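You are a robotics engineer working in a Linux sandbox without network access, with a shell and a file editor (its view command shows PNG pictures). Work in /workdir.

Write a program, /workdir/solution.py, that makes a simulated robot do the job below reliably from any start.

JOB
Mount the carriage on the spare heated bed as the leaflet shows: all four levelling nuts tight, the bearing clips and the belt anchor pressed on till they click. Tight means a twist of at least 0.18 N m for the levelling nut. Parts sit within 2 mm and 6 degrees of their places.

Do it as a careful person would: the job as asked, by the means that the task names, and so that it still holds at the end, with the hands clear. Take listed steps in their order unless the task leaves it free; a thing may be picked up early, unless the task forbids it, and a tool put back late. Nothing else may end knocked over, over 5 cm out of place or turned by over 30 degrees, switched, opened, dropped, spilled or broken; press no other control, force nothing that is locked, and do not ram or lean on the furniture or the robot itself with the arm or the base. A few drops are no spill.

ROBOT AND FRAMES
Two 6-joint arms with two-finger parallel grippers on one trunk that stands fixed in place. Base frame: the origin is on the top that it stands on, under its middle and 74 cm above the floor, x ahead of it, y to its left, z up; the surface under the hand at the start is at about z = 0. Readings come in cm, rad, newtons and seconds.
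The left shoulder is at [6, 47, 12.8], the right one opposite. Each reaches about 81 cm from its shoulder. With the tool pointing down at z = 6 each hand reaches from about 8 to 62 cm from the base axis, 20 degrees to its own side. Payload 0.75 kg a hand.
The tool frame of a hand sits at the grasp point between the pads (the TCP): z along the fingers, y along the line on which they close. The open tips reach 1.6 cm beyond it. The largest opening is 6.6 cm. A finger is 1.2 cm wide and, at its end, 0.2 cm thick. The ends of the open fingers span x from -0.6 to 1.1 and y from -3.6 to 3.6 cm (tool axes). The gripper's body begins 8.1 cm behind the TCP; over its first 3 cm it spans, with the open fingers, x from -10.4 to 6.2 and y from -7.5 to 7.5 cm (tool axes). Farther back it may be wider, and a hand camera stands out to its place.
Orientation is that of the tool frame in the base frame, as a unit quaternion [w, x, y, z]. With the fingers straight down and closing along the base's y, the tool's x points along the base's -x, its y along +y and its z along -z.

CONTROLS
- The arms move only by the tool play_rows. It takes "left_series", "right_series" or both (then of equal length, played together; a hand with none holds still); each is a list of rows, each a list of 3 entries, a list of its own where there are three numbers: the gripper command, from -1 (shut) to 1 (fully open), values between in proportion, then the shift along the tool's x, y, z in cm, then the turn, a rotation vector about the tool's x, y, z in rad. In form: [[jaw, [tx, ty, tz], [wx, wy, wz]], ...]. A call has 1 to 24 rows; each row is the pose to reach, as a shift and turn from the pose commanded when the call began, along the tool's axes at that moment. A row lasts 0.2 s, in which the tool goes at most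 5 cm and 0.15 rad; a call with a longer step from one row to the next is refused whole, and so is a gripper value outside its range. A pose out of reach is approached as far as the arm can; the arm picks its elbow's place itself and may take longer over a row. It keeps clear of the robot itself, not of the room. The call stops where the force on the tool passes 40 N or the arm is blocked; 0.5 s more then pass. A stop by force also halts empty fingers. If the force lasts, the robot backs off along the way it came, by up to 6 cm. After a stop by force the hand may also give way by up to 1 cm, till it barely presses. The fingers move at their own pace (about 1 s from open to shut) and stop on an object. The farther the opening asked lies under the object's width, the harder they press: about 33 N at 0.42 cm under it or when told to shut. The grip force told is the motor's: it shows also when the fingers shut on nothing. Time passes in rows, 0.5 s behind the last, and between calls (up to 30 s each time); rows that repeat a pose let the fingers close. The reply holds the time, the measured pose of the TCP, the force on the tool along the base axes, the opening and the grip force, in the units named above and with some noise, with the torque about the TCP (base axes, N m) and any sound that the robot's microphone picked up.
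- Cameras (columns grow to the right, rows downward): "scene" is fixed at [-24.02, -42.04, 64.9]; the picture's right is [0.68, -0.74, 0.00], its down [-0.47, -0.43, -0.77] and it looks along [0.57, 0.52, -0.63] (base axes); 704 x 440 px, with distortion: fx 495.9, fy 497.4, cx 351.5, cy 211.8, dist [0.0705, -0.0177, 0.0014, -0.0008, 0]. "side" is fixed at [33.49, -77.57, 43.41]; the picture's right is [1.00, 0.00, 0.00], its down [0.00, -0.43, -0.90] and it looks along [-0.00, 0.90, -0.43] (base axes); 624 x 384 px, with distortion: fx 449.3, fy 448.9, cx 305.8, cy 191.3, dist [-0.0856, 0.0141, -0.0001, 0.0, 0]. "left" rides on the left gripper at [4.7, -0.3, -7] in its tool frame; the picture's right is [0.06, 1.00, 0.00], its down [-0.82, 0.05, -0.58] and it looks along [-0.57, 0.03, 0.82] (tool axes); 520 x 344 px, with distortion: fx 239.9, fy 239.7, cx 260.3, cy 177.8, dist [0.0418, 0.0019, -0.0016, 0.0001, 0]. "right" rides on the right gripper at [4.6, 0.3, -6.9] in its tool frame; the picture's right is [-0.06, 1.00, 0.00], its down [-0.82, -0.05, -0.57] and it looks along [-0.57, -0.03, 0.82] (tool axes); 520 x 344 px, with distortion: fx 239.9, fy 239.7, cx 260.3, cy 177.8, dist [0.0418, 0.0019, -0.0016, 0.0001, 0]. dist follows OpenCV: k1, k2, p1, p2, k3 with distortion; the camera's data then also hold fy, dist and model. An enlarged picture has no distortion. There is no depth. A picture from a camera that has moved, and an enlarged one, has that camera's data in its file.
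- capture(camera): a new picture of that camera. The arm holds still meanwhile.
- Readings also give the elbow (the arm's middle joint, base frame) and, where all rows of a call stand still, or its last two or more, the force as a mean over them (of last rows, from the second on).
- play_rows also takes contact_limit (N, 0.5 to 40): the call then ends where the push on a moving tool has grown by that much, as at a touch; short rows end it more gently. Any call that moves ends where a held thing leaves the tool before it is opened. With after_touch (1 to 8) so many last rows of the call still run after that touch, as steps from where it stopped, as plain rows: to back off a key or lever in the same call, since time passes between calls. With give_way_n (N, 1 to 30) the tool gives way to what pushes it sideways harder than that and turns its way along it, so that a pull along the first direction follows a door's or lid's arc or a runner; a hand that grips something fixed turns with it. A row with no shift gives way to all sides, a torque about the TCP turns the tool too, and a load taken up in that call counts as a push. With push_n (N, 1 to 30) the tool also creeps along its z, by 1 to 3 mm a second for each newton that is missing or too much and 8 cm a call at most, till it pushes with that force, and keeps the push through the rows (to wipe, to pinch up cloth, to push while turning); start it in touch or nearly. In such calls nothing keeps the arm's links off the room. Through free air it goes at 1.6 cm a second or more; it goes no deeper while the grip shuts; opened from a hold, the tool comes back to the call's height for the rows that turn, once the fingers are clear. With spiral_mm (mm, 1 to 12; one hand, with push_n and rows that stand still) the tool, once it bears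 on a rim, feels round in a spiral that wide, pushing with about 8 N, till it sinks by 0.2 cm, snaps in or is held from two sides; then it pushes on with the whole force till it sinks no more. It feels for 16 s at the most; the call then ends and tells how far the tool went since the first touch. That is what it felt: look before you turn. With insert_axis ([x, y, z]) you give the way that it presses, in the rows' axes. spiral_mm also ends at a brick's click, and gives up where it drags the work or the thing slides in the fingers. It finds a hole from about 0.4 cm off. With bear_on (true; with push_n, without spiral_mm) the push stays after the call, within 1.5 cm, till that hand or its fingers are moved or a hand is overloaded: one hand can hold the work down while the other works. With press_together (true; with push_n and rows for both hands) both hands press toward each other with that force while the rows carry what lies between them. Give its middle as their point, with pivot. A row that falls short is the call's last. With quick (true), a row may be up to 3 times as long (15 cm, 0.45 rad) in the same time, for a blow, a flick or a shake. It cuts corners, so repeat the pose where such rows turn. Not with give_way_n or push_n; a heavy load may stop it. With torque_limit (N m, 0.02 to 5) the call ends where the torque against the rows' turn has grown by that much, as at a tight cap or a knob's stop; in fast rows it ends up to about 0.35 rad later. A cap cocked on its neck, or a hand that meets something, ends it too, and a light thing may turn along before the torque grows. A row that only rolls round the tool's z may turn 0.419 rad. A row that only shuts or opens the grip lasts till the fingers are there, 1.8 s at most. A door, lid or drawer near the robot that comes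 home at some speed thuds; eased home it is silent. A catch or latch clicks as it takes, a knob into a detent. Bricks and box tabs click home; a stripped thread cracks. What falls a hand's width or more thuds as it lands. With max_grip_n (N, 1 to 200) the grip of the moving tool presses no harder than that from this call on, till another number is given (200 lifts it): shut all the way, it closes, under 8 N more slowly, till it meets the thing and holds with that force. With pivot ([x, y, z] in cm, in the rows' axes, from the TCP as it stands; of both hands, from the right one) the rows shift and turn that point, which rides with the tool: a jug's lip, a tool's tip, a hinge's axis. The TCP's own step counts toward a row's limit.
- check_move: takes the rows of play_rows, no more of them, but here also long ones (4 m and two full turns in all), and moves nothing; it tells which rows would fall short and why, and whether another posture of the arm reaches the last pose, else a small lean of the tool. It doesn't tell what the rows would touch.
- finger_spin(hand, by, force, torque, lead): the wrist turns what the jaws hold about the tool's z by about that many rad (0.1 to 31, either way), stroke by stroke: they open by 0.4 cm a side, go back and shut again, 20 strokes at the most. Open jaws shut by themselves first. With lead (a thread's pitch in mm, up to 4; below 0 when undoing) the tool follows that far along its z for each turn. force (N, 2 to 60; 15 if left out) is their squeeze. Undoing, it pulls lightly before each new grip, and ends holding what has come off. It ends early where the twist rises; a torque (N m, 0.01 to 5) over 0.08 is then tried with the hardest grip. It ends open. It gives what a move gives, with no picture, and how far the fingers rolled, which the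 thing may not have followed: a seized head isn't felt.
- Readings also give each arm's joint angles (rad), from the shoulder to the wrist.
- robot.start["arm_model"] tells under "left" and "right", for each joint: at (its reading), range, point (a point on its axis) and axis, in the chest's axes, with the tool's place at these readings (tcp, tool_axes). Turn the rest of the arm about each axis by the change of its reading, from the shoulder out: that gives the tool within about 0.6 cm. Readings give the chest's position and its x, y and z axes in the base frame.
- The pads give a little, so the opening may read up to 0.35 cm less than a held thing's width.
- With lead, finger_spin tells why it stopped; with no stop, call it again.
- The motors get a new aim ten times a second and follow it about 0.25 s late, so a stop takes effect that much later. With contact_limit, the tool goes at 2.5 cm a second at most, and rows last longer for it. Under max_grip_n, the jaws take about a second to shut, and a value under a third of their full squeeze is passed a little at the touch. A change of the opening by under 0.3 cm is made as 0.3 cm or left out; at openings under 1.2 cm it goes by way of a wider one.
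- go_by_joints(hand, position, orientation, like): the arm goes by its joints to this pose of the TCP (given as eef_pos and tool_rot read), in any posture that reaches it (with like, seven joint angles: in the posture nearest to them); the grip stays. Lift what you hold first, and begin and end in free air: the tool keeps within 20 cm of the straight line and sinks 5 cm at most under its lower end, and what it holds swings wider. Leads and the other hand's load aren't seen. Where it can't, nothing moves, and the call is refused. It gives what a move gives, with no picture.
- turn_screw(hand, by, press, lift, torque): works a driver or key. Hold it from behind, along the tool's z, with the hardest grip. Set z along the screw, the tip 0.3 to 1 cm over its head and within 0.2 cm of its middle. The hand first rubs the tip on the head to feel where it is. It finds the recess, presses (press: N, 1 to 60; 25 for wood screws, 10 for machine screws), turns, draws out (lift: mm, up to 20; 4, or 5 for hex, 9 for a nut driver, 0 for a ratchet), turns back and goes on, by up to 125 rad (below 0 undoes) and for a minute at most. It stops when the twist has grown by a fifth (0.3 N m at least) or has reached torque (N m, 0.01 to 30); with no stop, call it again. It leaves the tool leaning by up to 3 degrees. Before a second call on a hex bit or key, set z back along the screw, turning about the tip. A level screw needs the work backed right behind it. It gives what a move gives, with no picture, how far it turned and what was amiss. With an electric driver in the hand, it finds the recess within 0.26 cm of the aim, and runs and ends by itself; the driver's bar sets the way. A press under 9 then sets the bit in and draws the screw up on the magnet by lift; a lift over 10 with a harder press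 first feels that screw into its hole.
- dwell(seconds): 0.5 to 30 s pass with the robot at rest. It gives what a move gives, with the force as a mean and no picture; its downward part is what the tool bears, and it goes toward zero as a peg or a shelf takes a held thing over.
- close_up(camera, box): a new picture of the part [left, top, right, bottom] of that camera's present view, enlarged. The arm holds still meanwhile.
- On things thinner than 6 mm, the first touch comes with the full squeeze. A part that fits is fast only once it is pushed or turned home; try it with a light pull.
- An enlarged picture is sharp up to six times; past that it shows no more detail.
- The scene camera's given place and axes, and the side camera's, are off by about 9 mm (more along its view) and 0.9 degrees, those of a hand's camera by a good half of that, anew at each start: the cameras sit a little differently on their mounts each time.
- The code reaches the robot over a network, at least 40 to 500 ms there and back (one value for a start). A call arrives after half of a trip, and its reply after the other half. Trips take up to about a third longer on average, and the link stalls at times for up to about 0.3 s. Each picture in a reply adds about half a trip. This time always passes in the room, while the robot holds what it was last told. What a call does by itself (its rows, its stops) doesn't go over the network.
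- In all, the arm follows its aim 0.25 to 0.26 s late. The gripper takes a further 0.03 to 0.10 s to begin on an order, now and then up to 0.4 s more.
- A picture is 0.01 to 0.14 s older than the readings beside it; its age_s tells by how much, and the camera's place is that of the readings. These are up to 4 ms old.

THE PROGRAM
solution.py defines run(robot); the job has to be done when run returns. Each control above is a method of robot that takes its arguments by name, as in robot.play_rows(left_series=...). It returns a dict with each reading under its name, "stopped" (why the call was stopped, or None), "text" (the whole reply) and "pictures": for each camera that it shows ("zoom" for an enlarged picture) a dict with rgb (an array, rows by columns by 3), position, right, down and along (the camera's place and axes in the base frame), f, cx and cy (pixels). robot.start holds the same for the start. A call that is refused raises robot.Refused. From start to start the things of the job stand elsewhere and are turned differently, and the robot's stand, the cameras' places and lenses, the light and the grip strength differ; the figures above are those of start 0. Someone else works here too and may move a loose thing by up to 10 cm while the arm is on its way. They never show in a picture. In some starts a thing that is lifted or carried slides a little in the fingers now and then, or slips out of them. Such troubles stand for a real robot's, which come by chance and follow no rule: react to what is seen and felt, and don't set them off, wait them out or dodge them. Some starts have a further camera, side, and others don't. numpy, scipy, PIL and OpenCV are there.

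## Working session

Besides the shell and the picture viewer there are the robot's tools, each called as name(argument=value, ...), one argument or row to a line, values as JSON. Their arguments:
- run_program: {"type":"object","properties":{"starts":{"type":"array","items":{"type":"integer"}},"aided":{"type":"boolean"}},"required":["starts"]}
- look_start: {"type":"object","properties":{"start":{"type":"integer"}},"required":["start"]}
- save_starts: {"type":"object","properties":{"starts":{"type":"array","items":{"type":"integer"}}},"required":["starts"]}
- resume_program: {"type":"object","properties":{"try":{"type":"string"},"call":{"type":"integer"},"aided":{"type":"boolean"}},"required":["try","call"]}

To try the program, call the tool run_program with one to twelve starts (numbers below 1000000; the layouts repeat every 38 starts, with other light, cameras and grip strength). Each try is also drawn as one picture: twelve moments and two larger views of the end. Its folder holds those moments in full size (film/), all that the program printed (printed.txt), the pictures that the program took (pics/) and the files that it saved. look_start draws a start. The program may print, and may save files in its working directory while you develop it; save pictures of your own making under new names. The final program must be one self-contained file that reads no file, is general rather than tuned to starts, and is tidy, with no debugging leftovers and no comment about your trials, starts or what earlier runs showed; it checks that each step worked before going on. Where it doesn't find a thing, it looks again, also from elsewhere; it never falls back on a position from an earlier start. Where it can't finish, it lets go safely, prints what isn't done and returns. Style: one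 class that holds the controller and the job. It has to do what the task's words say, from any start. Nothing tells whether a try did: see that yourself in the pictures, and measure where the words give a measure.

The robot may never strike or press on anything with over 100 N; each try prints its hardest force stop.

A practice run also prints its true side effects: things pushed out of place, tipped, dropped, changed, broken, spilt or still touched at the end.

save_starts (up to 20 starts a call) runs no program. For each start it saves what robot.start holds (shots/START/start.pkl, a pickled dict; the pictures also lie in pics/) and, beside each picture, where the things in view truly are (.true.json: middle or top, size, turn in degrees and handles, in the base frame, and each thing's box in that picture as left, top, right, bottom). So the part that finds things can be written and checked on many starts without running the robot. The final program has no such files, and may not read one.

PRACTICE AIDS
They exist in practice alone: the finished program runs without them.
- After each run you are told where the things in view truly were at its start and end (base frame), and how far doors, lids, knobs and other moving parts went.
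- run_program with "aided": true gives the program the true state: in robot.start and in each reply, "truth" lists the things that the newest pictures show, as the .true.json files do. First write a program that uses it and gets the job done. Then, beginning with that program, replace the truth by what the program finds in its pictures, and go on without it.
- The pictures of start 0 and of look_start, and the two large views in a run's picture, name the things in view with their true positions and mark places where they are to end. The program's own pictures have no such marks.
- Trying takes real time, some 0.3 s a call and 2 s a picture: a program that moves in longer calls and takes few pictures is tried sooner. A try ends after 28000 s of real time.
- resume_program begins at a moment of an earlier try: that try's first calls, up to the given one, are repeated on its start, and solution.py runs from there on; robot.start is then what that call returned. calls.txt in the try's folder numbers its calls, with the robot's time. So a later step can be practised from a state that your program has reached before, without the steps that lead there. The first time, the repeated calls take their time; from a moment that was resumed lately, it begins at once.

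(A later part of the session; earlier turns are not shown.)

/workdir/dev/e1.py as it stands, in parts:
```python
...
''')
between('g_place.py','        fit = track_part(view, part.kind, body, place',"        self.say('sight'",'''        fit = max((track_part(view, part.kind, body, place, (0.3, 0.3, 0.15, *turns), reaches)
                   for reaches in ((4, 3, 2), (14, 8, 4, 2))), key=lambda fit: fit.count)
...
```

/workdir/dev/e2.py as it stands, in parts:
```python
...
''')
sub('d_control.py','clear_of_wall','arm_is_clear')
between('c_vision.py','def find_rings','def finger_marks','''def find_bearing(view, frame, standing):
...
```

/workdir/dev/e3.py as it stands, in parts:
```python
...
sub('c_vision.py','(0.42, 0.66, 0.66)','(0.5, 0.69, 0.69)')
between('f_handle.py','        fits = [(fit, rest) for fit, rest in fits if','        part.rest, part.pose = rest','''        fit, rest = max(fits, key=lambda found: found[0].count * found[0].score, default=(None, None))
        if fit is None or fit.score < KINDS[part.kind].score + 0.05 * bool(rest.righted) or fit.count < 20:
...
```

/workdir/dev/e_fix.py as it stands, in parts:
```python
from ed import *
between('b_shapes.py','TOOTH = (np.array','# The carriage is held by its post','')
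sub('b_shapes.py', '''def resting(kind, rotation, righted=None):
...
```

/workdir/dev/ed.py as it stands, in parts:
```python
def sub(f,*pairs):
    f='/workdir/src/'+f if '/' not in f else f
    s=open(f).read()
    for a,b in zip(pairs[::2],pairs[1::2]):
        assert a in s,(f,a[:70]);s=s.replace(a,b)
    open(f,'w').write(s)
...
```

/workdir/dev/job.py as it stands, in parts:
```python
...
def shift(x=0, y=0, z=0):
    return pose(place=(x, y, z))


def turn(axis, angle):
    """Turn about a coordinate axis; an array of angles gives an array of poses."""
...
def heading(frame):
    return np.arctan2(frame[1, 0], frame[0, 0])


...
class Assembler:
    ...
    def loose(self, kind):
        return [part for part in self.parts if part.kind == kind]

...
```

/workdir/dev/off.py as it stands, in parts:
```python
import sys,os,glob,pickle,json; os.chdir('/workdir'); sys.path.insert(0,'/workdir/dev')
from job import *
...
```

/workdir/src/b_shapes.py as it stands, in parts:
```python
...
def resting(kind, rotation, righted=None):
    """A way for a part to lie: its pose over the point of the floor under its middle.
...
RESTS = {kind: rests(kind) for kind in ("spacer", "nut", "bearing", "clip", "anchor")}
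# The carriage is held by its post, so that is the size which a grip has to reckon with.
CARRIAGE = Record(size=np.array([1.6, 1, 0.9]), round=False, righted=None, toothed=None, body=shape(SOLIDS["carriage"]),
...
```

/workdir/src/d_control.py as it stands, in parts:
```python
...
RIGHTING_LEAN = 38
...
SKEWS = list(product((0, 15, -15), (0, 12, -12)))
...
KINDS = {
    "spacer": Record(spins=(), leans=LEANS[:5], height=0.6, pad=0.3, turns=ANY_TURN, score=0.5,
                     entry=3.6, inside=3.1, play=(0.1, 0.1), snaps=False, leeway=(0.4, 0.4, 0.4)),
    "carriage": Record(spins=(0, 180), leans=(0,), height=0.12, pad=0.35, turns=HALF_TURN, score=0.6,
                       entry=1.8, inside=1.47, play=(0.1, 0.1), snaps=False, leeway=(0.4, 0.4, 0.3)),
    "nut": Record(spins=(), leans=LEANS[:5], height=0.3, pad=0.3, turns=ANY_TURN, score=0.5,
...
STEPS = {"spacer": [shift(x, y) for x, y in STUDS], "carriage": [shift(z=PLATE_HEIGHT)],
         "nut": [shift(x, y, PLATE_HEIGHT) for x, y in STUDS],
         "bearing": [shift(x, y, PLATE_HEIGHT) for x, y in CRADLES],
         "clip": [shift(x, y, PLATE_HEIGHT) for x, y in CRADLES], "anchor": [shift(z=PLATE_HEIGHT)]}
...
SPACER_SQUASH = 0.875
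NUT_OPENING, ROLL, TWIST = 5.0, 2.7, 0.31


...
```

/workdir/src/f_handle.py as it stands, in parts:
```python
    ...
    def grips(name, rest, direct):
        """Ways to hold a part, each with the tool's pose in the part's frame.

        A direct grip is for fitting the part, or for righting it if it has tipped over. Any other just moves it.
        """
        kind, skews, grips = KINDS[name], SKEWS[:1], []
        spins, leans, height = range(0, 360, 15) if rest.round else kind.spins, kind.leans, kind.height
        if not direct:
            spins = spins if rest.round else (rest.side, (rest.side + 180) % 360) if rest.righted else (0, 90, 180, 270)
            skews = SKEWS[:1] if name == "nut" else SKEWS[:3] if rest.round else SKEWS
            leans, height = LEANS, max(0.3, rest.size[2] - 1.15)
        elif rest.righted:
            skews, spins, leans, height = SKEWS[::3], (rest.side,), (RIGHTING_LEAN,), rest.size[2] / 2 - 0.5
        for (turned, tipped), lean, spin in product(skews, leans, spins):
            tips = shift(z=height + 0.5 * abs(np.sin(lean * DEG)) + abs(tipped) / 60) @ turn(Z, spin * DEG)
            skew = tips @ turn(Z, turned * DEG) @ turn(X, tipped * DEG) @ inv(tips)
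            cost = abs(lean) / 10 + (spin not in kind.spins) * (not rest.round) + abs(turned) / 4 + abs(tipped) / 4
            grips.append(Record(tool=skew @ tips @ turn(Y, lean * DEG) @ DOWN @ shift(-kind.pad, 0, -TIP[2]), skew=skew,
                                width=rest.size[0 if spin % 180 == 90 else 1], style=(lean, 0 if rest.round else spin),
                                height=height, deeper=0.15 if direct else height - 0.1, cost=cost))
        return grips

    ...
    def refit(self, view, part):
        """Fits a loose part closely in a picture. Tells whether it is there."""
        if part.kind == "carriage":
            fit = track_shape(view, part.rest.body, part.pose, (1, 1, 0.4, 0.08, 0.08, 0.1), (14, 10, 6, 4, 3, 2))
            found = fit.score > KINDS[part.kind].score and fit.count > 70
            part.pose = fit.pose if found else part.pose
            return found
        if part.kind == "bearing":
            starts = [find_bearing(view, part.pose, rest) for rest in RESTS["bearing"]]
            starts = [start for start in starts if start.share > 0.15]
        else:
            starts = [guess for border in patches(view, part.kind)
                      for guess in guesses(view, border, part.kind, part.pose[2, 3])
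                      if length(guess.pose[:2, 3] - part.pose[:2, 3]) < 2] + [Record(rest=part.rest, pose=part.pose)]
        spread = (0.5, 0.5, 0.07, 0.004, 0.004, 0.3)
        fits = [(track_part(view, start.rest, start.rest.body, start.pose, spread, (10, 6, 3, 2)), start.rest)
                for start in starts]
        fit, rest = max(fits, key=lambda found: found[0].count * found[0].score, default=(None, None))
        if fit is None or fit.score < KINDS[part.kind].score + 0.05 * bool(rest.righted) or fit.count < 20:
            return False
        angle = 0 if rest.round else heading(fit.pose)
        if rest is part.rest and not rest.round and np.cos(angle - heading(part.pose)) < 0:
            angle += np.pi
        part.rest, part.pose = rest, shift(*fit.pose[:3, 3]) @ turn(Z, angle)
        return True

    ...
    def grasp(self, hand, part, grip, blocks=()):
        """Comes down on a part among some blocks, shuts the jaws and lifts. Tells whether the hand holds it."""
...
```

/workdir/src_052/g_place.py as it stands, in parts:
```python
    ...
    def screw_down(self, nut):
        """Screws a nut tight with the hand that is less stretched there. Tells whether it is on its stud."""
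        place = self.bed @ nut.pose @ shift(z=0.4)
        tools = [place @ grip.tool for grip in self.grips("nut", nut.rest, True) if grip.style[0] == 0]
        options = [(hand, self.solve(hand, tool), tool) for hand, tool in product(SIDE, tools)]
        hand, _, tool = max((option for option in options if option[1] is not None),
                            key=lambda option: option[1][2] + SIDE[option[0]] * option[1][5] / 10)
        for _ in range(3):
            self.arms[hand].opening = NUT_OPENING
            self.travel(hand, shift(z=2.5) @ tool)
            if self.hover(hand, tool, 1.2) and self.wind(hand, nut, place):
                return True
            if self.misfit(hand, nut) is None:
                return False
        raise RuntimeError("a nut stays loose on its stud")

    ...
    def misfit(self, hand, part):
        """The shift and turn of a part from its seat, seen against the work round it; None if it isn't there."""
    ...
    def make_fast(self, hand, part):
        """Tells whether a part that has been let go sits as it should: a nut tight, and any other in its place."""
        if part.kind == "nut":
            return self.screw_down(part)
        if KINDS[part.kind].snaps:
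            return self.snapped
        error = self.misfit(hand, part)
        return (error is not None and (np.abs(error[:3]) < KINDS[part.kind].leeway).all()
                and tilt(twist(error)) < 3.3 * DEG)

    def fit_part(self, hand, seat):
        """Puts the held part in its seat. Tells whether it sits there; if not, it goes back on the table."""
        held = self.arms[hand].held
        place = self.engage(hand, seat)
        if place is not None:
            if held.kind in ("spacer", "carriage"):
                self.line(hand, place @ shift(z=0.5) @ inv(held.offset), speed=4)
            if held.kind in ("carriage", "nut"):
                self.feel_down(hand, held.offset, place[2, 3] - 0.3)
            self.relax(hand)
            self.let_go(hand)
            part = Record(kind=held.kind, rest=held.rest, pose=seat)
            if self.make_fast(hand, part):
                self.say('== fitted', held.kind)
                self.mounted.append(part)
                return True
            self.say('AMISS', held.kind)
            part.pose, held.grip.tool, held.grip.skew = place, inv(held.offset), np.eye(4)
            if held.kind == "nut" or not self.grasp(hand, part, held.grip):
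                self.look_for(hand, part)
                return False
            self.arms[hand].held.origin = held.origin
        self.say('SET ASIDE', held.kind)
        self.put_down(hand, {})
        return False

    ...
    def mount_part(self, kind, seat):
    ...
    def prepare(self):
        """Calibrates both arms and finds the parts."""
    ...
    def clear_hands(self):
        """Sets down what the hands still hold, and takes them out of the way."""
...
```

```bash
cd /workdir/dev; cat > /tmp/p.py <<'E'
import sys; sys.path.insert(0,'/workdir/dev')
from ed import *
sub('b_shapes.py','''# The carriage is held by its post''','''# Upside down, a nut looks the same, but it slides past the thread of its stud.
UPTURNED_NUT = resting("nut", turn(X, np.pi), RESTS["nut"][1])
# The carriage is held by its post''')
sub('f_handle.py','''            skews, spins, leans, height = SKEWS[::3], (rest.side,), (RIGHTING_LEAN,), rest.size[2] / 2 - 0.5
''','''            skews, spins, leans = SKEWS[::3], (rest.side,), (RIGHTING_LEAN,)
            height = np.clip(rest.size[2] / 2 - 0.5, 0.15, 0.95)
''','''        angle = 0 if rest.round else heading(fit.pose)
''','''        rest, angle = (part.rest if part.rest.round else rest, 0) if rest.round else (rest, heading(fit.pose))
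''')
sub('g_place.py','''        if part.kind == "nut":
            return self.screw_down(part)
        if KINDS[part.kind].snaps:
            return self.snapped
        error = self.misfit(hand, part)
''','''        if KINDS[part.kind].snaps:
            return self.snapped
        error = self.misfit(hand, part)
        if part.kind == "nut":
            if error is None or error[2] > THREAD_LENGTH / 2:
                return self.screw_down(part)
            part.rest = UPTURNED_NUT
            return False
''','''            if held.kind == "nut" or not self.grasp(hand, part, held.grip):
''','''            if part.rest is RESTS["nut"][0] or not self.grasp(hand, part, held.grip):
''','''        place = self.bed @ nut.pose @ shift(z=0.4)
''','''        place = self.bed @ nut.pose @ shift(z=THREAD_LENGTH)
''')
sub('d_control.py','''NUT_OPENING, ROLL, TWIST = 5.0, 2.7, 0.31
''','''NUT_OPENING, ROLL, TWIST, THREAD_LENGTH = 5.0, 2.7, 0.31, 0.44
''')
E
python /tmp/p.py; cat > exp/e12.py <<'E'
def experiment(j):
    j.prepare()
    for kind in ('spacer','carriage'):
        for seat in STEPS[kind]: j.mount_part(kind,seat)
    for p in j.loose('nut')[:2]: p.rest=UPTURNED_NUT
    j.parts=[p for p in j.parts if p.kind!='nut' or p.rest is UPTURNED_NUT]+[Record(**{**vars(p),'kind':'clip'}) for p in j.loose('nut')[2:]]
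    for seat in STEPS['nut'][2*(int(1000*j.bed[0,3])%2):][:2]: j.mount_part('nut',seat)
    j.clear_hands()
E
cd ..; ./mk.sh e12
```

```text
1976 dev/job.py
```

run_program(
  starts=[6,12,20,31],
  aided=true,
)

```text
start 6: the program ran to its end; ended at 1986 s after 1137 calls; force stops 0; side effects: none; picture: runs/055_start6/film.png
truly, at the start (base frame, cm): bed carriage middle [34.2, 38.0, 1.9], turned 124.0 degrees; silicone spacer middle [22.7, 17.6, 0.9], turned 52.0 degrees; linear bearing middle [53.9, -23.7, 0.7], turned 61.0 degrees; silicone spacer middle [23.5, -10.2, 0.9], turned -13.0 degrees; linear bearing middle [49.1, 18.8, 0.7], turned 70.0 degrees; silicone spacer middle [22.9, -14.7, 0.9], turned 71.0 degrees; linear bearing middle [17.8, -6.5, 0.7], turned 21.0 degrees; silicone spacer middle [4.3, -12.5, 0.9], turned 179.0 degrees; linear bearing middle [50.2, -36.9, 0.7], turned -78.0 degrees; levelling nut middle [12.6, 7.4, 0.5], turned 178.0 degrees; levelling nut middle [43.7, -12.9, 0.5], turned 51.0 degrees; levelling nut middle [50.5, 9.5, 0.5], turned -50.0 degrees; levelling nut middle [50.9, -10.3, 0.5], turned 87.0 degrees; bearing clip middle [42.0, -19.5, 1.0], turned -135.0 degrees; bearing clip middle [48.5, 2.0, 1.0], turned 114.0 degrees; bearing clip middle [48.0, -30.9, 1.0], turned 107.0 degrees
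truly, at the end (base frame, cm): bed carriage middle [34.7, 8.1, 3.5], turned 90.0 degrees; silicone spacer middle [27.3, 18.0, 2.0], turned -6.0 degrees; linear bearing middle [53.9, -23.7, 0.7], turned 61.0 degrees; silicone spacer middle [27.2, -2.0, 2.0], turned -7.0 degrees; linear bearing middle [49.1, 18.8, 0.7], turned 70.0 degrees; silicone spacer middle [42.2, -1.9, 2.0], turned 111.0 degrees; linear bearing middle [17.8, -6.5, 0.7], turned 21.0 degrees; silicone spacer middle [42.2, 18.1, 2.0], turned 173.0 degrees; linear bearing middle [50.2, -36.9, 0.7], turned -78.0 degrees; levelling nut middle [27.2, -1.9, 3.8], turned 161.0 degrees; levelling nut middle [43.7, -12.9, 0.5], turned 51.0 degrees; levelling nut middle [42.3, 18.1, 3.8], turned -54.0 degrees; levelling nut middle [50.9, -10.3, 0.5], turned 87.0 degrees; bearing clip middle [42.0, -19.5, 1.0], turned -135.0 degrees; bearing clip middle [48.5, 2.0, 1.0], turned 114.0 degrees; bearing clip middle [48.0, -30.9, 1.0], turned 107.0 degrees
press None stops None

start 12: the program ran to its end; ended at 1768 s after 1016 calls; force stops 0; side effects: none; picture: runs/055_start12/film.png
truly, at the start (base frame, cm): bed carriage middle [35.5, 48.4, 1.8], turned -72.0 degrees; silicone spacer middle [27.2, -22.8, 0.9], turned 72.0 degrees; linear bearing middle [41.8, 13.6, 0.7], turned 94.0 degrees; silicone spacer middle [19.4, -23.3, 0.9], turned -59.0 degrees; linear bearing middle [42.5, 3.4, 0.7], turned -31.0 degrees; silicone spacer middle [21.3, -0.5, 0.9], turned -42.0 degrees; linear bearing middle [23.1, -4.7, 0.7], turned -1.0 degrees; silicone spacer middle [42.8, -23.2, 0.9], turned -20.0 degrees; linear bearing middle [23.1, -16.9, 0.7], turned 153.0 degrees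; levelling nut middle [40.7, -4.3, 0.5], turned 47.0 degrees; levelling nut middle [32.3, 2.4, 0.5], turned -179.0 degrees; levelling nut middle [11.5, -5.5, 0.5], turned 36.0 degrees; levelling nut middle [13.1, 16.4, 0.5], turned -153.0 degrees; bearing clip middle [4.5, -8.6, 1.0], turned 93.0 degrees; bearing clip middle [17.6, 7.1, 1.0], turned 166.0 degrees; bearing clip middle [53.1, -3.7, 1.0], turned -165.0 degrees
truly, at the end (base frame, cm): bed carriage middle [29.7, 18.1, 3.5], turned -90.0 degrees; silicone spacer middle [37.2, 28.0, 2.0], turned 40.0 degrees; linear bearing middle [41.8, 13.6, 0.7], turned 94.0 degrees; silicone spacer middle [22.3, 28.1, 2.0], turned 20.0 degrees; linear bearing middle [42.5, 3.4, 0.7], turned -31.0 degrees; silicone spacer middle [37.2, 8.1, 2.0], turned 142.0 degrees; linear bearing middle [23.1, -4.7, 0.7], turned -1.0 degrees; silicone spacer middle [22.2, 8.0, 2.0], turned 8.0 degrees; linear bearing middle [23.1, -16.9, 0.7], turned 153.0 degrees; levelling nut middle [40.7, -4.3, 0.5], turned 47.0 degrees; levelling nut middle [37.2, 8.0, 3.8], turned 3.0 degrees; levelling nut middle [11.5, -5.5, 0.5], turned 36.0 degrees; levelling nut middle [22.2, 28.0, 3.8], turned -145.0 degrees; bearing clip middle [4.5, -8.6, 1.0], turned 93.0 degrees; bearing clip middle [17.6, 7.1, 1.0], turned 166.0 degrees; bearing clip middle [53.1, -3.7, 1.0], turned -165.0 degrees
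press None stops None

start 20: the program ran to its end; ended at 1903 s after 1182 calls; force stops 0; side effects: none; picture: runs/055_start20/film.png
truly, at the start (base frame, cm): bed carriage middle [26.9, 38.3, 1.7], turned -120.0 degrees; silicone spacer middle [18.2, -21.9, 0.9], turned -116.0 degrees; linear bearing middle [16.2, 2.8, 0.7], turned 64.0 degrees; silicone spacer middle [43.8, -24.3, 0.9], turned -160.0 degrees; linear bearing middle [51.9, 10.8, 0.7], turned -84.0 degrees; silicone spacer middle [17.8, -2.8, 0.9], turned -94.0 degrees; linear bearing middle [39.9, -7.3, 0.7], turned 102.0 degrees; silicone spacer middle [57.3, -21.3, 0.9], turned 112.0 degrees; linear bearing middle [24.5, -21.5, 0.7], turned -91.0 degrees; levelling nut middle [29.5, -22.6, 0.5], turned 95.0 degrees; levelling nut middle [46.1, -8.4, 0.5], turned 101.0 degrees; levelling nut middle [51.0, 4.7, 0.5], turned 8.0 degrees; levelling nut middle [48.2, -18.9, 0.5], turned -8.0 degrees; bearing clip middle [20.7, 12.1, 1.0], turned -127.0 degrees; bearing clip middle [52.5, -11.7, 1.0], turned 118.0 degrees; bearing clip middle [51.8, -31.1, 1.0], turned 145.0 degrees
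truly, at the end (base frame, cm): bed carriage middle [34.7, 8.1, 3.5], turned 90.0 degrees; silicone spacer middle [27.2, -1.9, 2.0], turned -106.0 degrees; linear bearing middle [16.2, 2.8, 0.7], turned 64.0 degrees; silicone spacer middle [42.2, -2.0, 2.0], turned -108.0 degrees; linear bearing middle [51.9, 10.8, 0.7], turned -84.0 degrees; silicone spacer middle [27.3, 18.1, 2.0], turned -111.0 degrees; linear bearing middle [39.9, -7.3, 0.7], turned 102.0 degrees; silicone spacer middle [42.2, 18.0, 2.0], turned 128.0 degrees; linear bearing middle [24.5, -21.5, 0.7], turned -91.0 degrees; levelling nut middle [27.2, -1.9, 3.8], turned 76.0 degrees; levelling nut middle [46.1, -8.4, 0.5], turned 101.0 degrees; levelling nut middle [24.1, -9.4, 1.6], turned -90.0 degrees; levelling nut middle [42.3, 18.0, 3.8], turned -16.0 degrees; bearing clip middle [20.7, 12.1, 1.0], turned -127.0 degrees; bearing clip middle [52.5, -11.7, 1.0], turned 118.0 degrees; bearing clip middle [51.8, -31.1, 1.0], turned 145.0 degrees
press None stops None

start 31: the program ran to its end; ended at 1903 s after 1105 calls; force stops 0; side effects: none; picture: runs/055_start31/film.png
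truly, at the start (base frame, cm): bed carriage middle [31.6, 41.3, 1.8], turned -141.0 degrees; silicone spacer middle [27.9, -31.8, 0.9], turned 103.0 degrees; linear bearing middle [48.6, 5.2, 0.7], turned -73.0 degrees; silicone spacer middle [4.2, -16.2, 0.9], turned -32.0 degrees; linear bearing middle [43.4, -7.6, 0.7], turned -47.0 degrees; silicone spacer middle [57.6, -23.1, 0.9], turned -150.0 degrees; linear bearing middle [45.9, -22.6, 0.7], turned -38.0 degrees; silicone spacer middle [18.7, -22.6, 0.9], turned 8.0 degrees; linear bearing middle [35.0, -32.9, 0.7], turned -92.0 degrees; levelling nut middle [53.1, 19.3, 0.5], turned -89.0 degrees; levelling nut middle [45.0, -15.4, 0.5], turned -125.0 degrees; levelling nut middle [28.6, -26.2, 0.5], turned -33.0 degrees; levelling nut middle [17.6, -9.8, 0.5], turned -82.0 degrees; bearing clip middle [33.2, -6.3, 1.0], turned -112.0 degrees; bearing clip middle [53.8, -10.5, 1.0], turned 133.0 degrees; bearing clip middle [29.9, -16.9, 1.0], turned 136.0 degrees
truly, at the end (base frame, cm): bed carriage middle [34.7, 8.1, 3.5], turned 90.0 degrees; silicone spacer middle [27.3, -1.9, 2.0], turned 127.0 degrees; linear bearing middle [48.6, 5.2, 0.7], turned -73.0 degrees; silicone spacer middle [27.3, 18.0, 2.0], turned 7.0 degrees; linear bearing middle [43.4, -7.6, 0.7], turned -47.0 degrees; silicone spacer middle [42.2, 18.1, 2.0], turned -145.0 degrees; linear bearing middle [45.9, -22.6, 0.7], turned -38.0 degrees; silicone spacer middle [42.2, -2.0, 2.0], turned 15.0 degrees; linear bearing middle [35.0, -32.9, 0.7], turned -92.0 degrees; levelling nut middle [42.2, 18.1, 3.8], turned -46.0 degrees; levelling nut middle [45.0, -15.4, 0.5], turned -125.0 degrees; levelling nut middle [27.2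, -1.9, 3.8], turned -23.0 degrees; levelling nut middle [17.6, -9.8, 0.5], turned -82.0 degrees; bearing clip middle [33.2, -6.3, 1.0], turned -112.0 degrees; bearing clip middle [53.8, -10.5, 1.0], turned 133.0 degrees; bearing clip middle [29.9, -16.9, 1.0], turned 136.0 degrees
press None stops None
```

```bash
cd /workdir; ls runs | tail -8; for s in 6 12 20 31; do echo "=== $s"; grep -E "== fitted nut|AMISS|tighten|misfit nut|flip|Not done|upturn" runs/055_start$s/dev.txt | cut -c1-170 | head -40; done
```

```text
053_start5
053_start6
054_start12
054_start6
055_start12
055_start20
055_start31
055_start6
=== 6
[383 674s] misfit nut 0.82/90 [-0.09 -0.03  0.08  0.04 -0.96 -0.  ]
[383 674s] AMISS nut
[504 881s] misfit nut 0.81/98 [-0.04 -0.07  0.4  -0.28 -0.87 -0.  ]
[605 1071s] tighten [0.04 0.08 0.07 0.16 0.19 0.3  0.38] 0.41 0.033999999999999586 3.22 0.5202265443018819
[607 1074s] == fitted nut
[756 1344s] misfit nut 0.94/95 [-0.03 -0.07  0.12 -0.01  0.28  0.  ]
[756 1344s] AMISS nut
[893 1579s] misfit nut 0.95/94 [-0.03 -0.02  0.5   0.24  0.42 -0.  ]
[1111 1945s] tighten [ 0.07  0.12 -0.04 -0.05 -0.03] 0.02 0.0030000000000001137 1.74 0.8612100736967063
[1131 1973s] tighten [0.08 0.11 0.18 0.25 0.33] 0.38 0.028999999999999915 3.24 0.33187010375619286
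[1133 1976s] == fitted nut
=== 12
[435 743s] misfit nut 0.94/103 [-0.05 -0.03  0.1  -0.03 -0.51 -0.  ]
[435 743s] AMISS nut
[570 982s] misfit nut 0.93/102 [-0.03 -0.03  0.08  0.2  -0.39  0.  ]
[570 982s] AMISS nut
[706 1221s] misfit nut 0.95/103 [-0.06 -0.07  0.46  0.37 -0.65  0.  ]
[802 1389s] tighten [0.04 0.1  0.12 0.19 0.28 0.26 0.14 0.18 0.38] 0.41 0.03499999999999992 3.2 0.6348388756655696
[804 1393s] == fitted nut
[912 1580s] misfit nut 1.00/107 [-0.07 -0.07  0.49 -0.43  0.32  0.  ]
[1011 1758s] tighten [0.06 0.11 0.11 0.11 0.13 0.06 0.23 0.29 0.38] 0.48 0.028999999999999915 3.21 0.5223235969457929
[1013 1761s] == fitted nut
=== 20
[414 638s] misfit nut 0.85/94 [-0.09 -0.04  0.12 -0.53 -0.43 -0.  ]
[414 638s] AMISS nut
[664 1042s] misfit nut 0.83/99 [-0.05 -0.08  0.48 -0.49 -0.45 -0.  ]
[765 1208s] tighten [0.09 0.14 0.17 0.25 0.24 0.35] 0.39 0.030999999999999917 3.2 0.4356818961703146
[767 1212s] == fitted nut
[844 1343s] misfit nut 0.89/128 [-0.01  0.    0.14  0.13  0.15 -0.  ]
[844 1343s] AMISS nut
[1077 1721s] misfit nut 0.98/137 [-0.02 -0.06  0.55 -0.15  0.2   0.  ]
[1176 1891s] tighten [0.06 0.09 0.11 0.17 0.29 0.33] 0.36 0.030999999999999917 3.27 0.452820141449803
[1178 1894s] == fitted nut
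=== 31
[423 707s] misfit nut 0.86/95 [-0.03 -0.08  0.08 -0.76 -0.87 -0.01]
[423 707s] AMISS nut
[595 1003s] misfit nut 0.82/94 [-0.04 -0.08  0.41 -0.58 -1.18 -0.01]
[696 1185s] tighten [0.03 0.05 0.12 0.13 0.21 0.27 0.33] 0.35 0.031999999999999584 3.22 0.5457479400517764
[698 1188s] == fitted nut
[845 1450s] misfit nut 0.97/101 [-0.02  0.01  0.13 -0.1   0.45 -0.  ]
[845 1450s] AMISS nut
[972 1671s] misfit nut 0.98/107 [-0.04 -0.02  0.49  0.1   0.61 -0.  ]
[1021 1746s] tighten [-0.03 -0.04  0.03  0.    0.02  0.01  0.01  0.03  0.04 -0.02] 0.05 0.0009999999999998899 3.26 0.49597894246700047
[1099 1890s] tighten [0.09 0.09 0.15 0.31 0.34] 0.41 0.028999999999999915 3.22 0.5201052411735785
[1101 1893s] == fitted nut
```

```bash
cd /workdir; cat dev/exp/e12.py; wc -l src/*.py
```

```text
def experiment(j):
    j.prepare()
    for kind in ('spacer','carriage'):
        for seat in STEPS[kind]: j.mount_part(kind,seat)
    for p in j.loose('nut')[:2]: p.rest=UPTURNED_NUT
    j.parts=[p for p in j.parts if p.kind!='nut' or p.rest is UPTURNED_NUT]+[Record(**{**vars(p),'kind':'clip'}) for p in j.loose('nut')[2:]]
    for seat in STEPS['nut'][2*(int(1000*j.bed[0,3])%2):][:2]: j.mount_part('nut',seat)
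    j.clear_hands()
   174 src/a_geometry.py
   185 src/b_shapes.py
   409 src/c_vision.py
   469 src/d_control.py
   125 src/e_find.py
   327 src/f_handle.py
   287 src/g_place.py
  1976 total
```

```bash
cd /workdir; cat src/a_geometry.py src/b_shapes.py
```

```text
"""Mounts the carriage set on the spare heated bed, in the order of the leaflet.

Lengths are in cm, angles in rad, and poses are 4 x 4 matrices. Both arms first calibrate
themselves on the bed. Every part is then found, gripped and guided home by fitting its
outline in the pictures of the hand cameras.
"""
import re
from itertools import product
from types import SimpleNamespace as Record

import cv2
import numpy as np
from scipy.optimize import least_squares
from scipy.spatial.transform import Rotation

# ---------------------------------------------------------------------------------- poses

X, Y, Z = 0, 1, 2
DEG = np.pi / 180
CORNERS = [(-1, -1), (1, 1), (-1, 1), (1, -1)]


def pose(rotation=np.eye(3), place=(0, 0, 0)):
    out = np.eye(4)
    out[:3, :3], out[:3, 3] = rotation, place
    return out


def shift(x=0, y=0, z=0):
    return pose(place=(x, y, z))


def turn(axis, angle):
    """Turn about a coordinate axis; an array of angles gives an array of poses."""
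    out = np.zeros(np.shape(angle) + (4, 4))
    i, j = (axis + 1) % 3, (axis + 2) % 3
    out[..., 3, 3] = out[..., axis, axis] = 1
    out[..., i, i] = out[..., j, j] = np.cos(angle)
    out[..., j, i], out[..., i, j] = np.sin(angle), -np.sin(angle)
    return out


def twist(vector):
    """Pose from a shift and a rotation vector."""
    return pose(Rotation.from_rotvec(vector[3:]).as_matrix(), vector[:3])


def untwist(frame):
    return np.concatenate([frame[..., :3, 3], Rotation.from_matrix(frame[..., :3, :3]).as_rotvec()], -1)


def inv(frame):
    return np.linalg.inv(frame)


def apply(frame, points):
    return np.asarray(points) @ frame[:3, :3].T + frame[:3, 3]


def length(vectors):
    return np.linalg.norm(vectors, axis=-1)


def unit(vectors):
    return vectors / np.maximum(length(vectors), 1e-9)[..., None]


def beside(points, half):
    """Level distance of points from a rectangle round the origin; below zero inside it."""
    over = np.abs(points[..., :2]) - half
    return length(np.maximum(over, 0)) + np.minimum(over.max(-1), 0)


def heading(frame):
    return np.arctan2(frame[1, 0], frame[0, 0])


def tilt(frame):
    """Angle between the z axis of a pose and that of its parent."""
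    return np.arccos(np.clip(frame[2, 2], -1, 1))


def jacobian(function, at, step=1e-5):
    value = function(at)
    return np.array([(function(at + step * way) - value) / step for way in np.eye(len(at))]).T


# ----------------------------------------------------------------------------------- arms

SIDE = {"left": 1, "right": -1}
DOWN = turn(Y, np.pi)
LINKS = [(Z, (0, 0, 0)), (Y, (0, 0, 0)), (Y, (5.95, 0, 30)), (Z, (0, 0, 20)), (Y, (0, 0, 10)), (Z, (0, 0, 19.975))]
JOINT_RANGE = np.array([[-1.0, -1.7, 0.40, -1.6, 0.3, -2.95], [2.2, 1.15, 3.0, 1.6, 2.1, 2.95]])
LINK_MASSES = [(1, 0.8, (2, 0, 21)), (2, 0.8, (0, 0, 10)), (3, 0.4, (0, 0, 5)), (5, 0.8, (0, 0, -10.5))]
CAMERA_MOUNT = {
    hand: pose(Rotation.from_matrix([[0.06 * s, -0.817, -0.574], [0.998, 0.049 * s, 0.034 * s],
                                     [0, -0.575, 0.818]]).as_matrix(), (4.7, -0.27 * s, -6.9))
    for hand, s in SIDE.items()}
SHOULDER = np.eye(6)[1]
TIP = np.array([0.35, 0, 1.6])
FULL_OPENING = 6.6


def shoulder(hand):
    return np.array([6, 47 * SIDE[hand], 12.8])


def link_frames(hand, joints):
    """Poses of the six links, the last being the tool's, at one or many sets of joint angles."""
    frame, frames = shift(*shoulder(hand)), []
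    for k, (axis, offset) in enumerate(LINKS):
        frame = frame @ shift(*offset) @ turn(axis, joints[..., k] * (1 if axis == Y else -SIDE[hand]))
        frames.append(frame)
    return frames


def forward(hand, joints):
    return link_frames(hand, joints)[-1]


def inverse(hand, tool):
    """Joint angles that give a tool pose with the elbow up, or None beyond the arm's length."""
    side = SIDE[hand]
    wrist = apply(tool, (0, 0, -19.975)) - shoulder(hand)
    upper, lower, crank = np.hypot(5.95, 30), 30, np.arctan2(5.95, 30)
    cosine = (wrist @ wrist - upper ** 2 - lower ** 2) / (2 * upper * lower)
    if abs(cosine) >= 1:
        return None
    bend, swing = np.arccos(cosine), np.arctan2(wrist[1], wrist[0])
    lean = np.arctan2(length(wrist[:2]), wrist[2]) - np.arctan2(lower * np.sin(bend), upper + lower * cosine)
    rest = inv(turn(Z, swing) @ turn(Y, lean + bend)) @ tool
    roll, pitch, spin = Rotation.from_matrix(rest[:3, :3]).as_euler("ZYZ")
    return np.array([-side * swing, lean - crank, bend + crank, -side * roll, pitch, -side * spin])


def arm_is_clear(hand, joints):
    """Whether the wrist stays off the arm's foot and the trunk, and the left elbow off the wall beside it."""
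    swing, upper_arm, forearm = joints[0], 30 * np.sin(joints[1]), 30 * np.sin(joints[1] + joints[2])
    return (10 < upper_arm + forearm < (np.inf if swing < 1.63 else 36)
            and (hand == "right" or -upper_arm * np.sin(swing) < 6))


def joint_torques(hand, joints, loads):
    """Torques (N m) on the joints from forces (N), each given with its link and its point there."""
    frames, torques = link_frames(hand, joints), np.zeros(6)
    for link, force, point in loads:
        for k in range(link + 1):
            axis = frames[k][:3, LINKS[k][0]] * (1 if LINKS[k][0] == Y else -SIDE[hand])
            torques[k] += axis @ np.cross(apply(frames[link], point) - frames[k][:3, 3], force) / 100
    return torques


def joint_slack(hand, joints, payload):
    """How far each joint lies from its command while it is driven up, and while it is driven down."""
    weights = [(link, (0, 0, -9.81 * mass), point) for link, mass, point in LINK_MASSES + [(5, payload, TIP)]]
    load = joint_torques(hand, joints, weights)
    rising = np.array([-3.2, -2, -3, -2.5, -4.3, -4.3]) + np.array([0, 0.8, 0, 15, 0, 0]) * load
    falling = np.array([3.2, 15, 14, 2.5, 4.3, 4.3]) + np.array([0, 3, 0, 15, 0, 0]) * load
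    return rising / 1000, falling / 1000


def hand_points(opening):
    """Points on the fingers, where they meet as they shut, and round the gripper's body, in tool axes."""
    half = opening / 2
    points = []
    for z in (1.6, 0.6, -0.6, -2, -3.5):
        grow = (1.6 - z) / 4.6
        xs = np.linspace(-0.2 - 1.6 * grow, 0.9 + 0.9 * grow, 3)
        inner, outer = half + 0.4 * grow, half + 0.2 + 1.9 * grow
        points += product(xs, (-outer, -inner, 0, inner, outer), [z])
    points += product((-3, 0, 3), (-7.5, -5, -2.5, 0, 2.5, 5, 7.5), (-8, -11, -14))
    points += product((-10.4, -7, 6.2), (-3, 0, 3), (-8, -11, -14))
    points += product([6.2], (-2, 2), [-6.5])
    return np.array(points)


# --------------------------------------------------------------------------------- shapes

COLOURS = {"wood": (190, 135, 85), "nest": (225, 175, 105), "bed": (190, 40, 55), "black": (50, 48, 48),
           "steel": (170, 165, 160), "hole": (35, 20, 15), "spacer": (125, 48, 35), "nut": (235, 200, 50),
           "clip": (230, 105, 25), "anchor": (55, 85, 190), "bearing": (175, 170, 160)}
MATERIALS = list(COLOURS)
# The table's (log red/green, log blue/green) in a camera with no cast, and each material's stretch counted from that.
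WOOD = np.array([0.29, -0.41])
CHROMA = {"wood": [(-0.03, 0.06), (0.03, -0.09)], "bed": [(0.3, 0.44), (1.3, 0.57)],
          "spacer": [(0.36, 0.12), (0.62, -0.12)], "nut": [(-0.2, -0.48), (-0.05, -1.58)],
          "clip": [(0.16, -0.13), (0.5, -0.98)], "anchor": [(-0.35, 0.82), (-0.9, 1.27)],
          "bearing": [(-0.16, 0.22), (-0.3, 0.44)]}
HUES = list(CHROMA)


def box(xs, ys, zs, material):
    """A solid is a convex prism: its base polygon, the way to its other end, and its material."""
    (x0, x1), (y0, y1) = sorted(xs), sorted(ys)
    base = [(x0, y0, zs[0]), (x1, y0, zs[0]), (x1, y1, zs[0]), (x0, y1, zs[0])]
    return np.array(base, float), np.array([0, 0, zs[1] - zs[0]], float), material


def cylinder(x, y, radius, zs, material, sides=24):
    angles = (np.arange(sides) + 0.5) * 2 * np.pi / sides
    radius *= 1 + (np.pi / sides) ** 2 / 3
    base = np.c_[x + radius * np.cos(angles), y + radius * np.sin(angles), np.full(sides, zs[0])]
    return base, np.array([0, 0, zs[1] - zs[0]], float), material


def moved(frame, solids):
    return [(apply(frame, base), frame[:3, :3] @ way, material) for base, way, material in solids]


def nest_solids():
    """The nest in which the bed lies loose, from the middle of the bed's top; x runs along the long side."""
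    solids = [box((-12.47, 12.47), (-9.97, 9.97), (-1.05, -0.3), "nest")]
    for a, b in CORNERS:
        solids += [cylinder(11.8 * a, 9.3 * b, 0.4, (-0.3, -0.25), "steel", 16),
                   box((6.03 * a, 9.47 * a), (8.57 * b, 9.77 * b), (-0.3, 0.25), "nest"),
                   box((11.07 * a, 12.27 * a), (4.03 * b, 6.97 * b), (-0.3, 0.25), "nest")]
    return solids


def carriage_solids():
    """The carriage, from the middle of its plate's top. Of its steel parts only the tops show: their sides mirror."""
    plate = (-0.4, 0)
    solids = [box((-4, 4), (-1.4, 1.4), plate, "black"), box((-0.79, 0.79), (-0.49, 0.49), (0.8, 0.88), "steel")]
    for a in (-1, 1):
        solids += [box((-11.1, 11.1), (6.4 * a, 8.6 * a), plate, "black"),
                   box((3.5 * a, 6.9 * a), (-7, 7), plate, "black")]
    for (x, y), a in product(CRADLES, (-1, 1)):
        solids += [box((x + 0.81 * a, x + 1.09 * a), (y - 1.19, y + 1.19), (0.74, 0.78), "steel"),
                   box((x - 1.08, x + 1.08), (y + 1.26 * a, y + 1.49 * a), (0.3, 0.34), "steel")]
        solids += [box((x + 1.15 * a, x + 1.47 * a), (y + 0.88 * b, y + 1.2 * b), (0.48, 0.52), "steel")
                   for b in (-1, 1)]
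    return solids


def bearing_solids():
    solids = [cylinder(0, 0, 0.75, (-1.17, 1.17), "bearing"), cylinder(0, 0, 0.6, (-1.18, 1.18), "hole", 16)]
    solids += [cylinder(0, 0, 0.755, (z - 0.06, z + 0.06), "hole") for z in (-RING, RING)]
    return moved(shift(z=0.75) @ turn(X, np.pi / 2), solids)


BED_HEIGHT, STUD_HEIGHT, RING, TOOTH_ANGLE = 1.1, 3.6, 0.8, 2 * np.pi / 14
STUDS = [(10 * a, 7.5 * b) for a, b in CORNERS]
CRADLES = [(5.2 * a, 3.4 * b) for a, b in CORNERS]
# The small parts are drawn from the middle of their underside, as they sit in the assembly.
SOLIDS = {
    "nest": nest_solids(),
    "bed": [box((-10.97, 10.97), (-8.47, 8.47), (-0.3, 0), "bed")]
    + [cylinder(x, y, 0.2, (0, STUD_HEIGHT - 0.2), "steel", 12) for x, y in STUDS],
    "carriage": carriage_solids(),
    "spacer": [cylinder(0, 0, 0.8, (0.05, 1.75), "spacer"), cylinder(0, 0, 0.225, (0, 1.77), "hole", 16)],
    "nut": [cylinder(0, 0, 1.68, (0.01, 0.99), "nut"), cylinder(0, 0, 0.39, (0.005, 0.995), "wood", 16),
            cylinder(0, 0, 0.235, (0, 1), "hole", 16)],
    "bearing": bearing_solids(),
    "clip": [box((-1.44, 1.44), (-0.8, 0.8), (1.6, 1.88), "clip")]
    + [box((1.15 * a, 1.44 * a), (-0.8, 0.8), (0, 1.6), "clip") for a in (-1, 1)],
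    "anchor": [box((-1.24, 1.24), (-0.94, 0.94), (0.005, 1.48), "anchor"),
               box((-0.927, 0.927), (-0.625, 0.625), (0, 0.5), "hole")]
    + [box((0.165 * a, 1.24 * a), (-0.94, 0.94), (1.48, 2.18), "anchor") for a in (-1, 1)],
}


def shape(solids, backdrop=()):
    """Faces and edges of some solids. Those of the backdrop only hide them or lie behind them."""
    every = list(solids) + list(backdrop)
    faces = max(len(base) for base, _, _ in every) + 2
    normals, offsets = np.zeros((len(every), faces, 3)), np.ones((len(every), faces))
    starts, ends, owners, middles = [], [], [], []
    for k, (base, way, _) in enumerate(every):
        n, following, middle = len(base), np.roll(base, -1, 0), base.mean(0) + way / 2
        outward = unit(np.r_[np.cross(following - base, way), [-way, way]])
        anchors = np.r_[base, [base[0], base[0] + way]]
        outward *= np.sign(((anchors - middle) * outward).sum(1))[:, None]
        normals[k, :n + 2], offsets[k, :n + 2] = outward, (outward * anchors).sum(1)
        middles.append(middle)
        if k < len(solids):
            i = np.arange(n)
            starts += [base, base + way, base]
            ends += [following, following + way, base + way]
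            owners += [np.c_[np.full(n, k), i, other] for other in (np.full(n, n), np.full(n, n + 1), (i - 1) % n)]
    return Record(normals=normals, offsets=offsets, starts=np.concatenate(starts), ends=np.concatenate(ends),
                  owners=np.concatenate(owners), middles=np.array(middles),
                  materials=np.array([MATERIALS.index(solid[2]) for solid in every] + [0]))


def cast(body, eye, points):
    """The solid (-1 for none) that the ray to each point meets first, and the shade of that face."""
    rays = (points - eye).astype(np.float32)
    slope = (rays @ body.normals.reshape(-1, 3).T.astype(np.float32)).reshape(len(rays), *body.offsets.shape)
    slope[slope == 0] = 1e-9
    depth = (body.offsets - body.normals @ eye).astype(np.float32) / slope
    entries = np.where(slope < 0, depth, 0)
    near, far = entries.max(2), np.where(slope > 0, depth, 1e9).min(2)
    faces = body.normals[np.arange(len(body.normals)), entries.argmax(2)]
    # Seen at a slant, the sides of the black plate mirror the bed below, as if they weren't there.
    slanted = ((faces * unit(rays)[:, None]).sum(2) > -0.6) & (faces[..., 2] < 0.5)
    mirrors = slanted & (body.materials[:-1] == MATERIALS.index("black")) & (MATERIALS.index("bed") in body.materials)
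    near = np.where((near > 0) & (near < far) & ~mirrors, near, np.inf)
    solid, ray = near.argmin(1), np.arange(len(rays))
    hit, upward = np.isfinite(near[ray, solid]), faces[ray, solid, 2]
    return np.where(hit, solid, -1), np.where(hit, 0.55 + 0.45 * np.clip(upward, 0, 1), 1)


def subset(record, chosen):
    return Record(**{name: values[chosen] for name, values in vars(record).items()})


def corners_of(solids):
    return np.concatenate([np.r_[base, base + way] for base, way, _ in solids])


def block(solids, rounded=False):
    """What a hand has to keep off round some solids: a frame with its half sides, corner radius and height."""
    low, high = corners_of(solids).min(0), corners_of(solids).max(0)
    half = (high - low)[:2] / 2
    return shift(*(low + high)[:2] / 2), half * (not rounded), half[0] * rounded, high[2]


def toothed_nut():
    tooth = np.array([(1.49, -0.22, 0.01), (1.7, -0.085, 0.01), (1.7, 0.085, 0.01), (1.49, 0.22, 0.01)])
    teeth = [(apply(turn(Z, k * TOOTH_ANGLE), tooth), np.array([0, 0, 0.98]), "nut") for k in range(14)]
    return [cylinder(0, 0, 1.53, (0.011, 0.989), "nut", 28)] + SOLIDS["nut"][1:] + teeth


def resting(kind, rotation, righted=None):
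    """A way for a part to lie: its pose over the point of the floor under its middle.

    A part that has tipped over has a rest to which a quarter turn rights it, and a side that then comes on top.
    """
    corners = apply(rotation, corners_of(SOLIDS[kind]))
    low, high = corners.min(0), corners.max(0)
    frame = shift(*-(low + high)[:2] / 2, -low[2]) @ rotation
    solids = moved(frame, SOLIDS[kind])
    size = high - low
    is_round = abs(size[0] - size[1]) < 0.02
    top = righted and (rotation @ inv(righted.frame))[:3, 2]
    return Record(frame=frame, size=size, round=is_round, body=shape(solids), solids=solids, righted=righted,
                  toothed=shape(moved(frame, toothed_nut())) if kind == "nut" else None,
                  side=righted and round(np.arctan2(top[1], top[0]) / DEG) % 360,
                  blocks=[block(solids, is_round)],
                  hulls=[corners_of([solid]) for solid in solids if solid[2] != "hole"])


def rests(kind):
    """All ways for a part to lie, the upright one first."""
    upright = resting(kind, np.eye(4))
    on_side = resting(kind, turn(X, np.pi / 2), upright)
    ways = [upright, on_side, resting(kind, turn(Y, np.pi / 2), upright), resting(kind, turn(X, np.pi), on_side)]
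    return ways[:2] if upright.round or kind == "bearing" else ways


RESTS = {kind: rests(kind) for kind in ("spacer", "nut", "bearing", "clip", "anchor")}
# Upside down, a nut looks the same, but it slides past the thread of its stud.
UPTURNED_NUT = resting("nut", turn(X, np.pi), RESTS["nut"][1])
# The carriage is held by its post, so that is the size which a grip has to reckon with.
CARRIAGE = Record(size=np.array([1.6, 1, 0.9]), round=False, righted=None, toothed=None, body=shape(SOLIDS["carriage"]),
                  solids=SOLIDS["carriage"], blocks=[block([solid]) for solid in SOLIDS["carriage"]],
                  hulls=[corners_of([solid]) for solid in SOLIDS["carriage"]])
BED_BLOCKS = ([block([solid]) for solid in SOLIDS["nest"] + SOLIDS["bed"][:1]]
              + [(shift(x, y), (0, 0), 0.9, STUD_HEIGHT) for x, y in STUDS])
```

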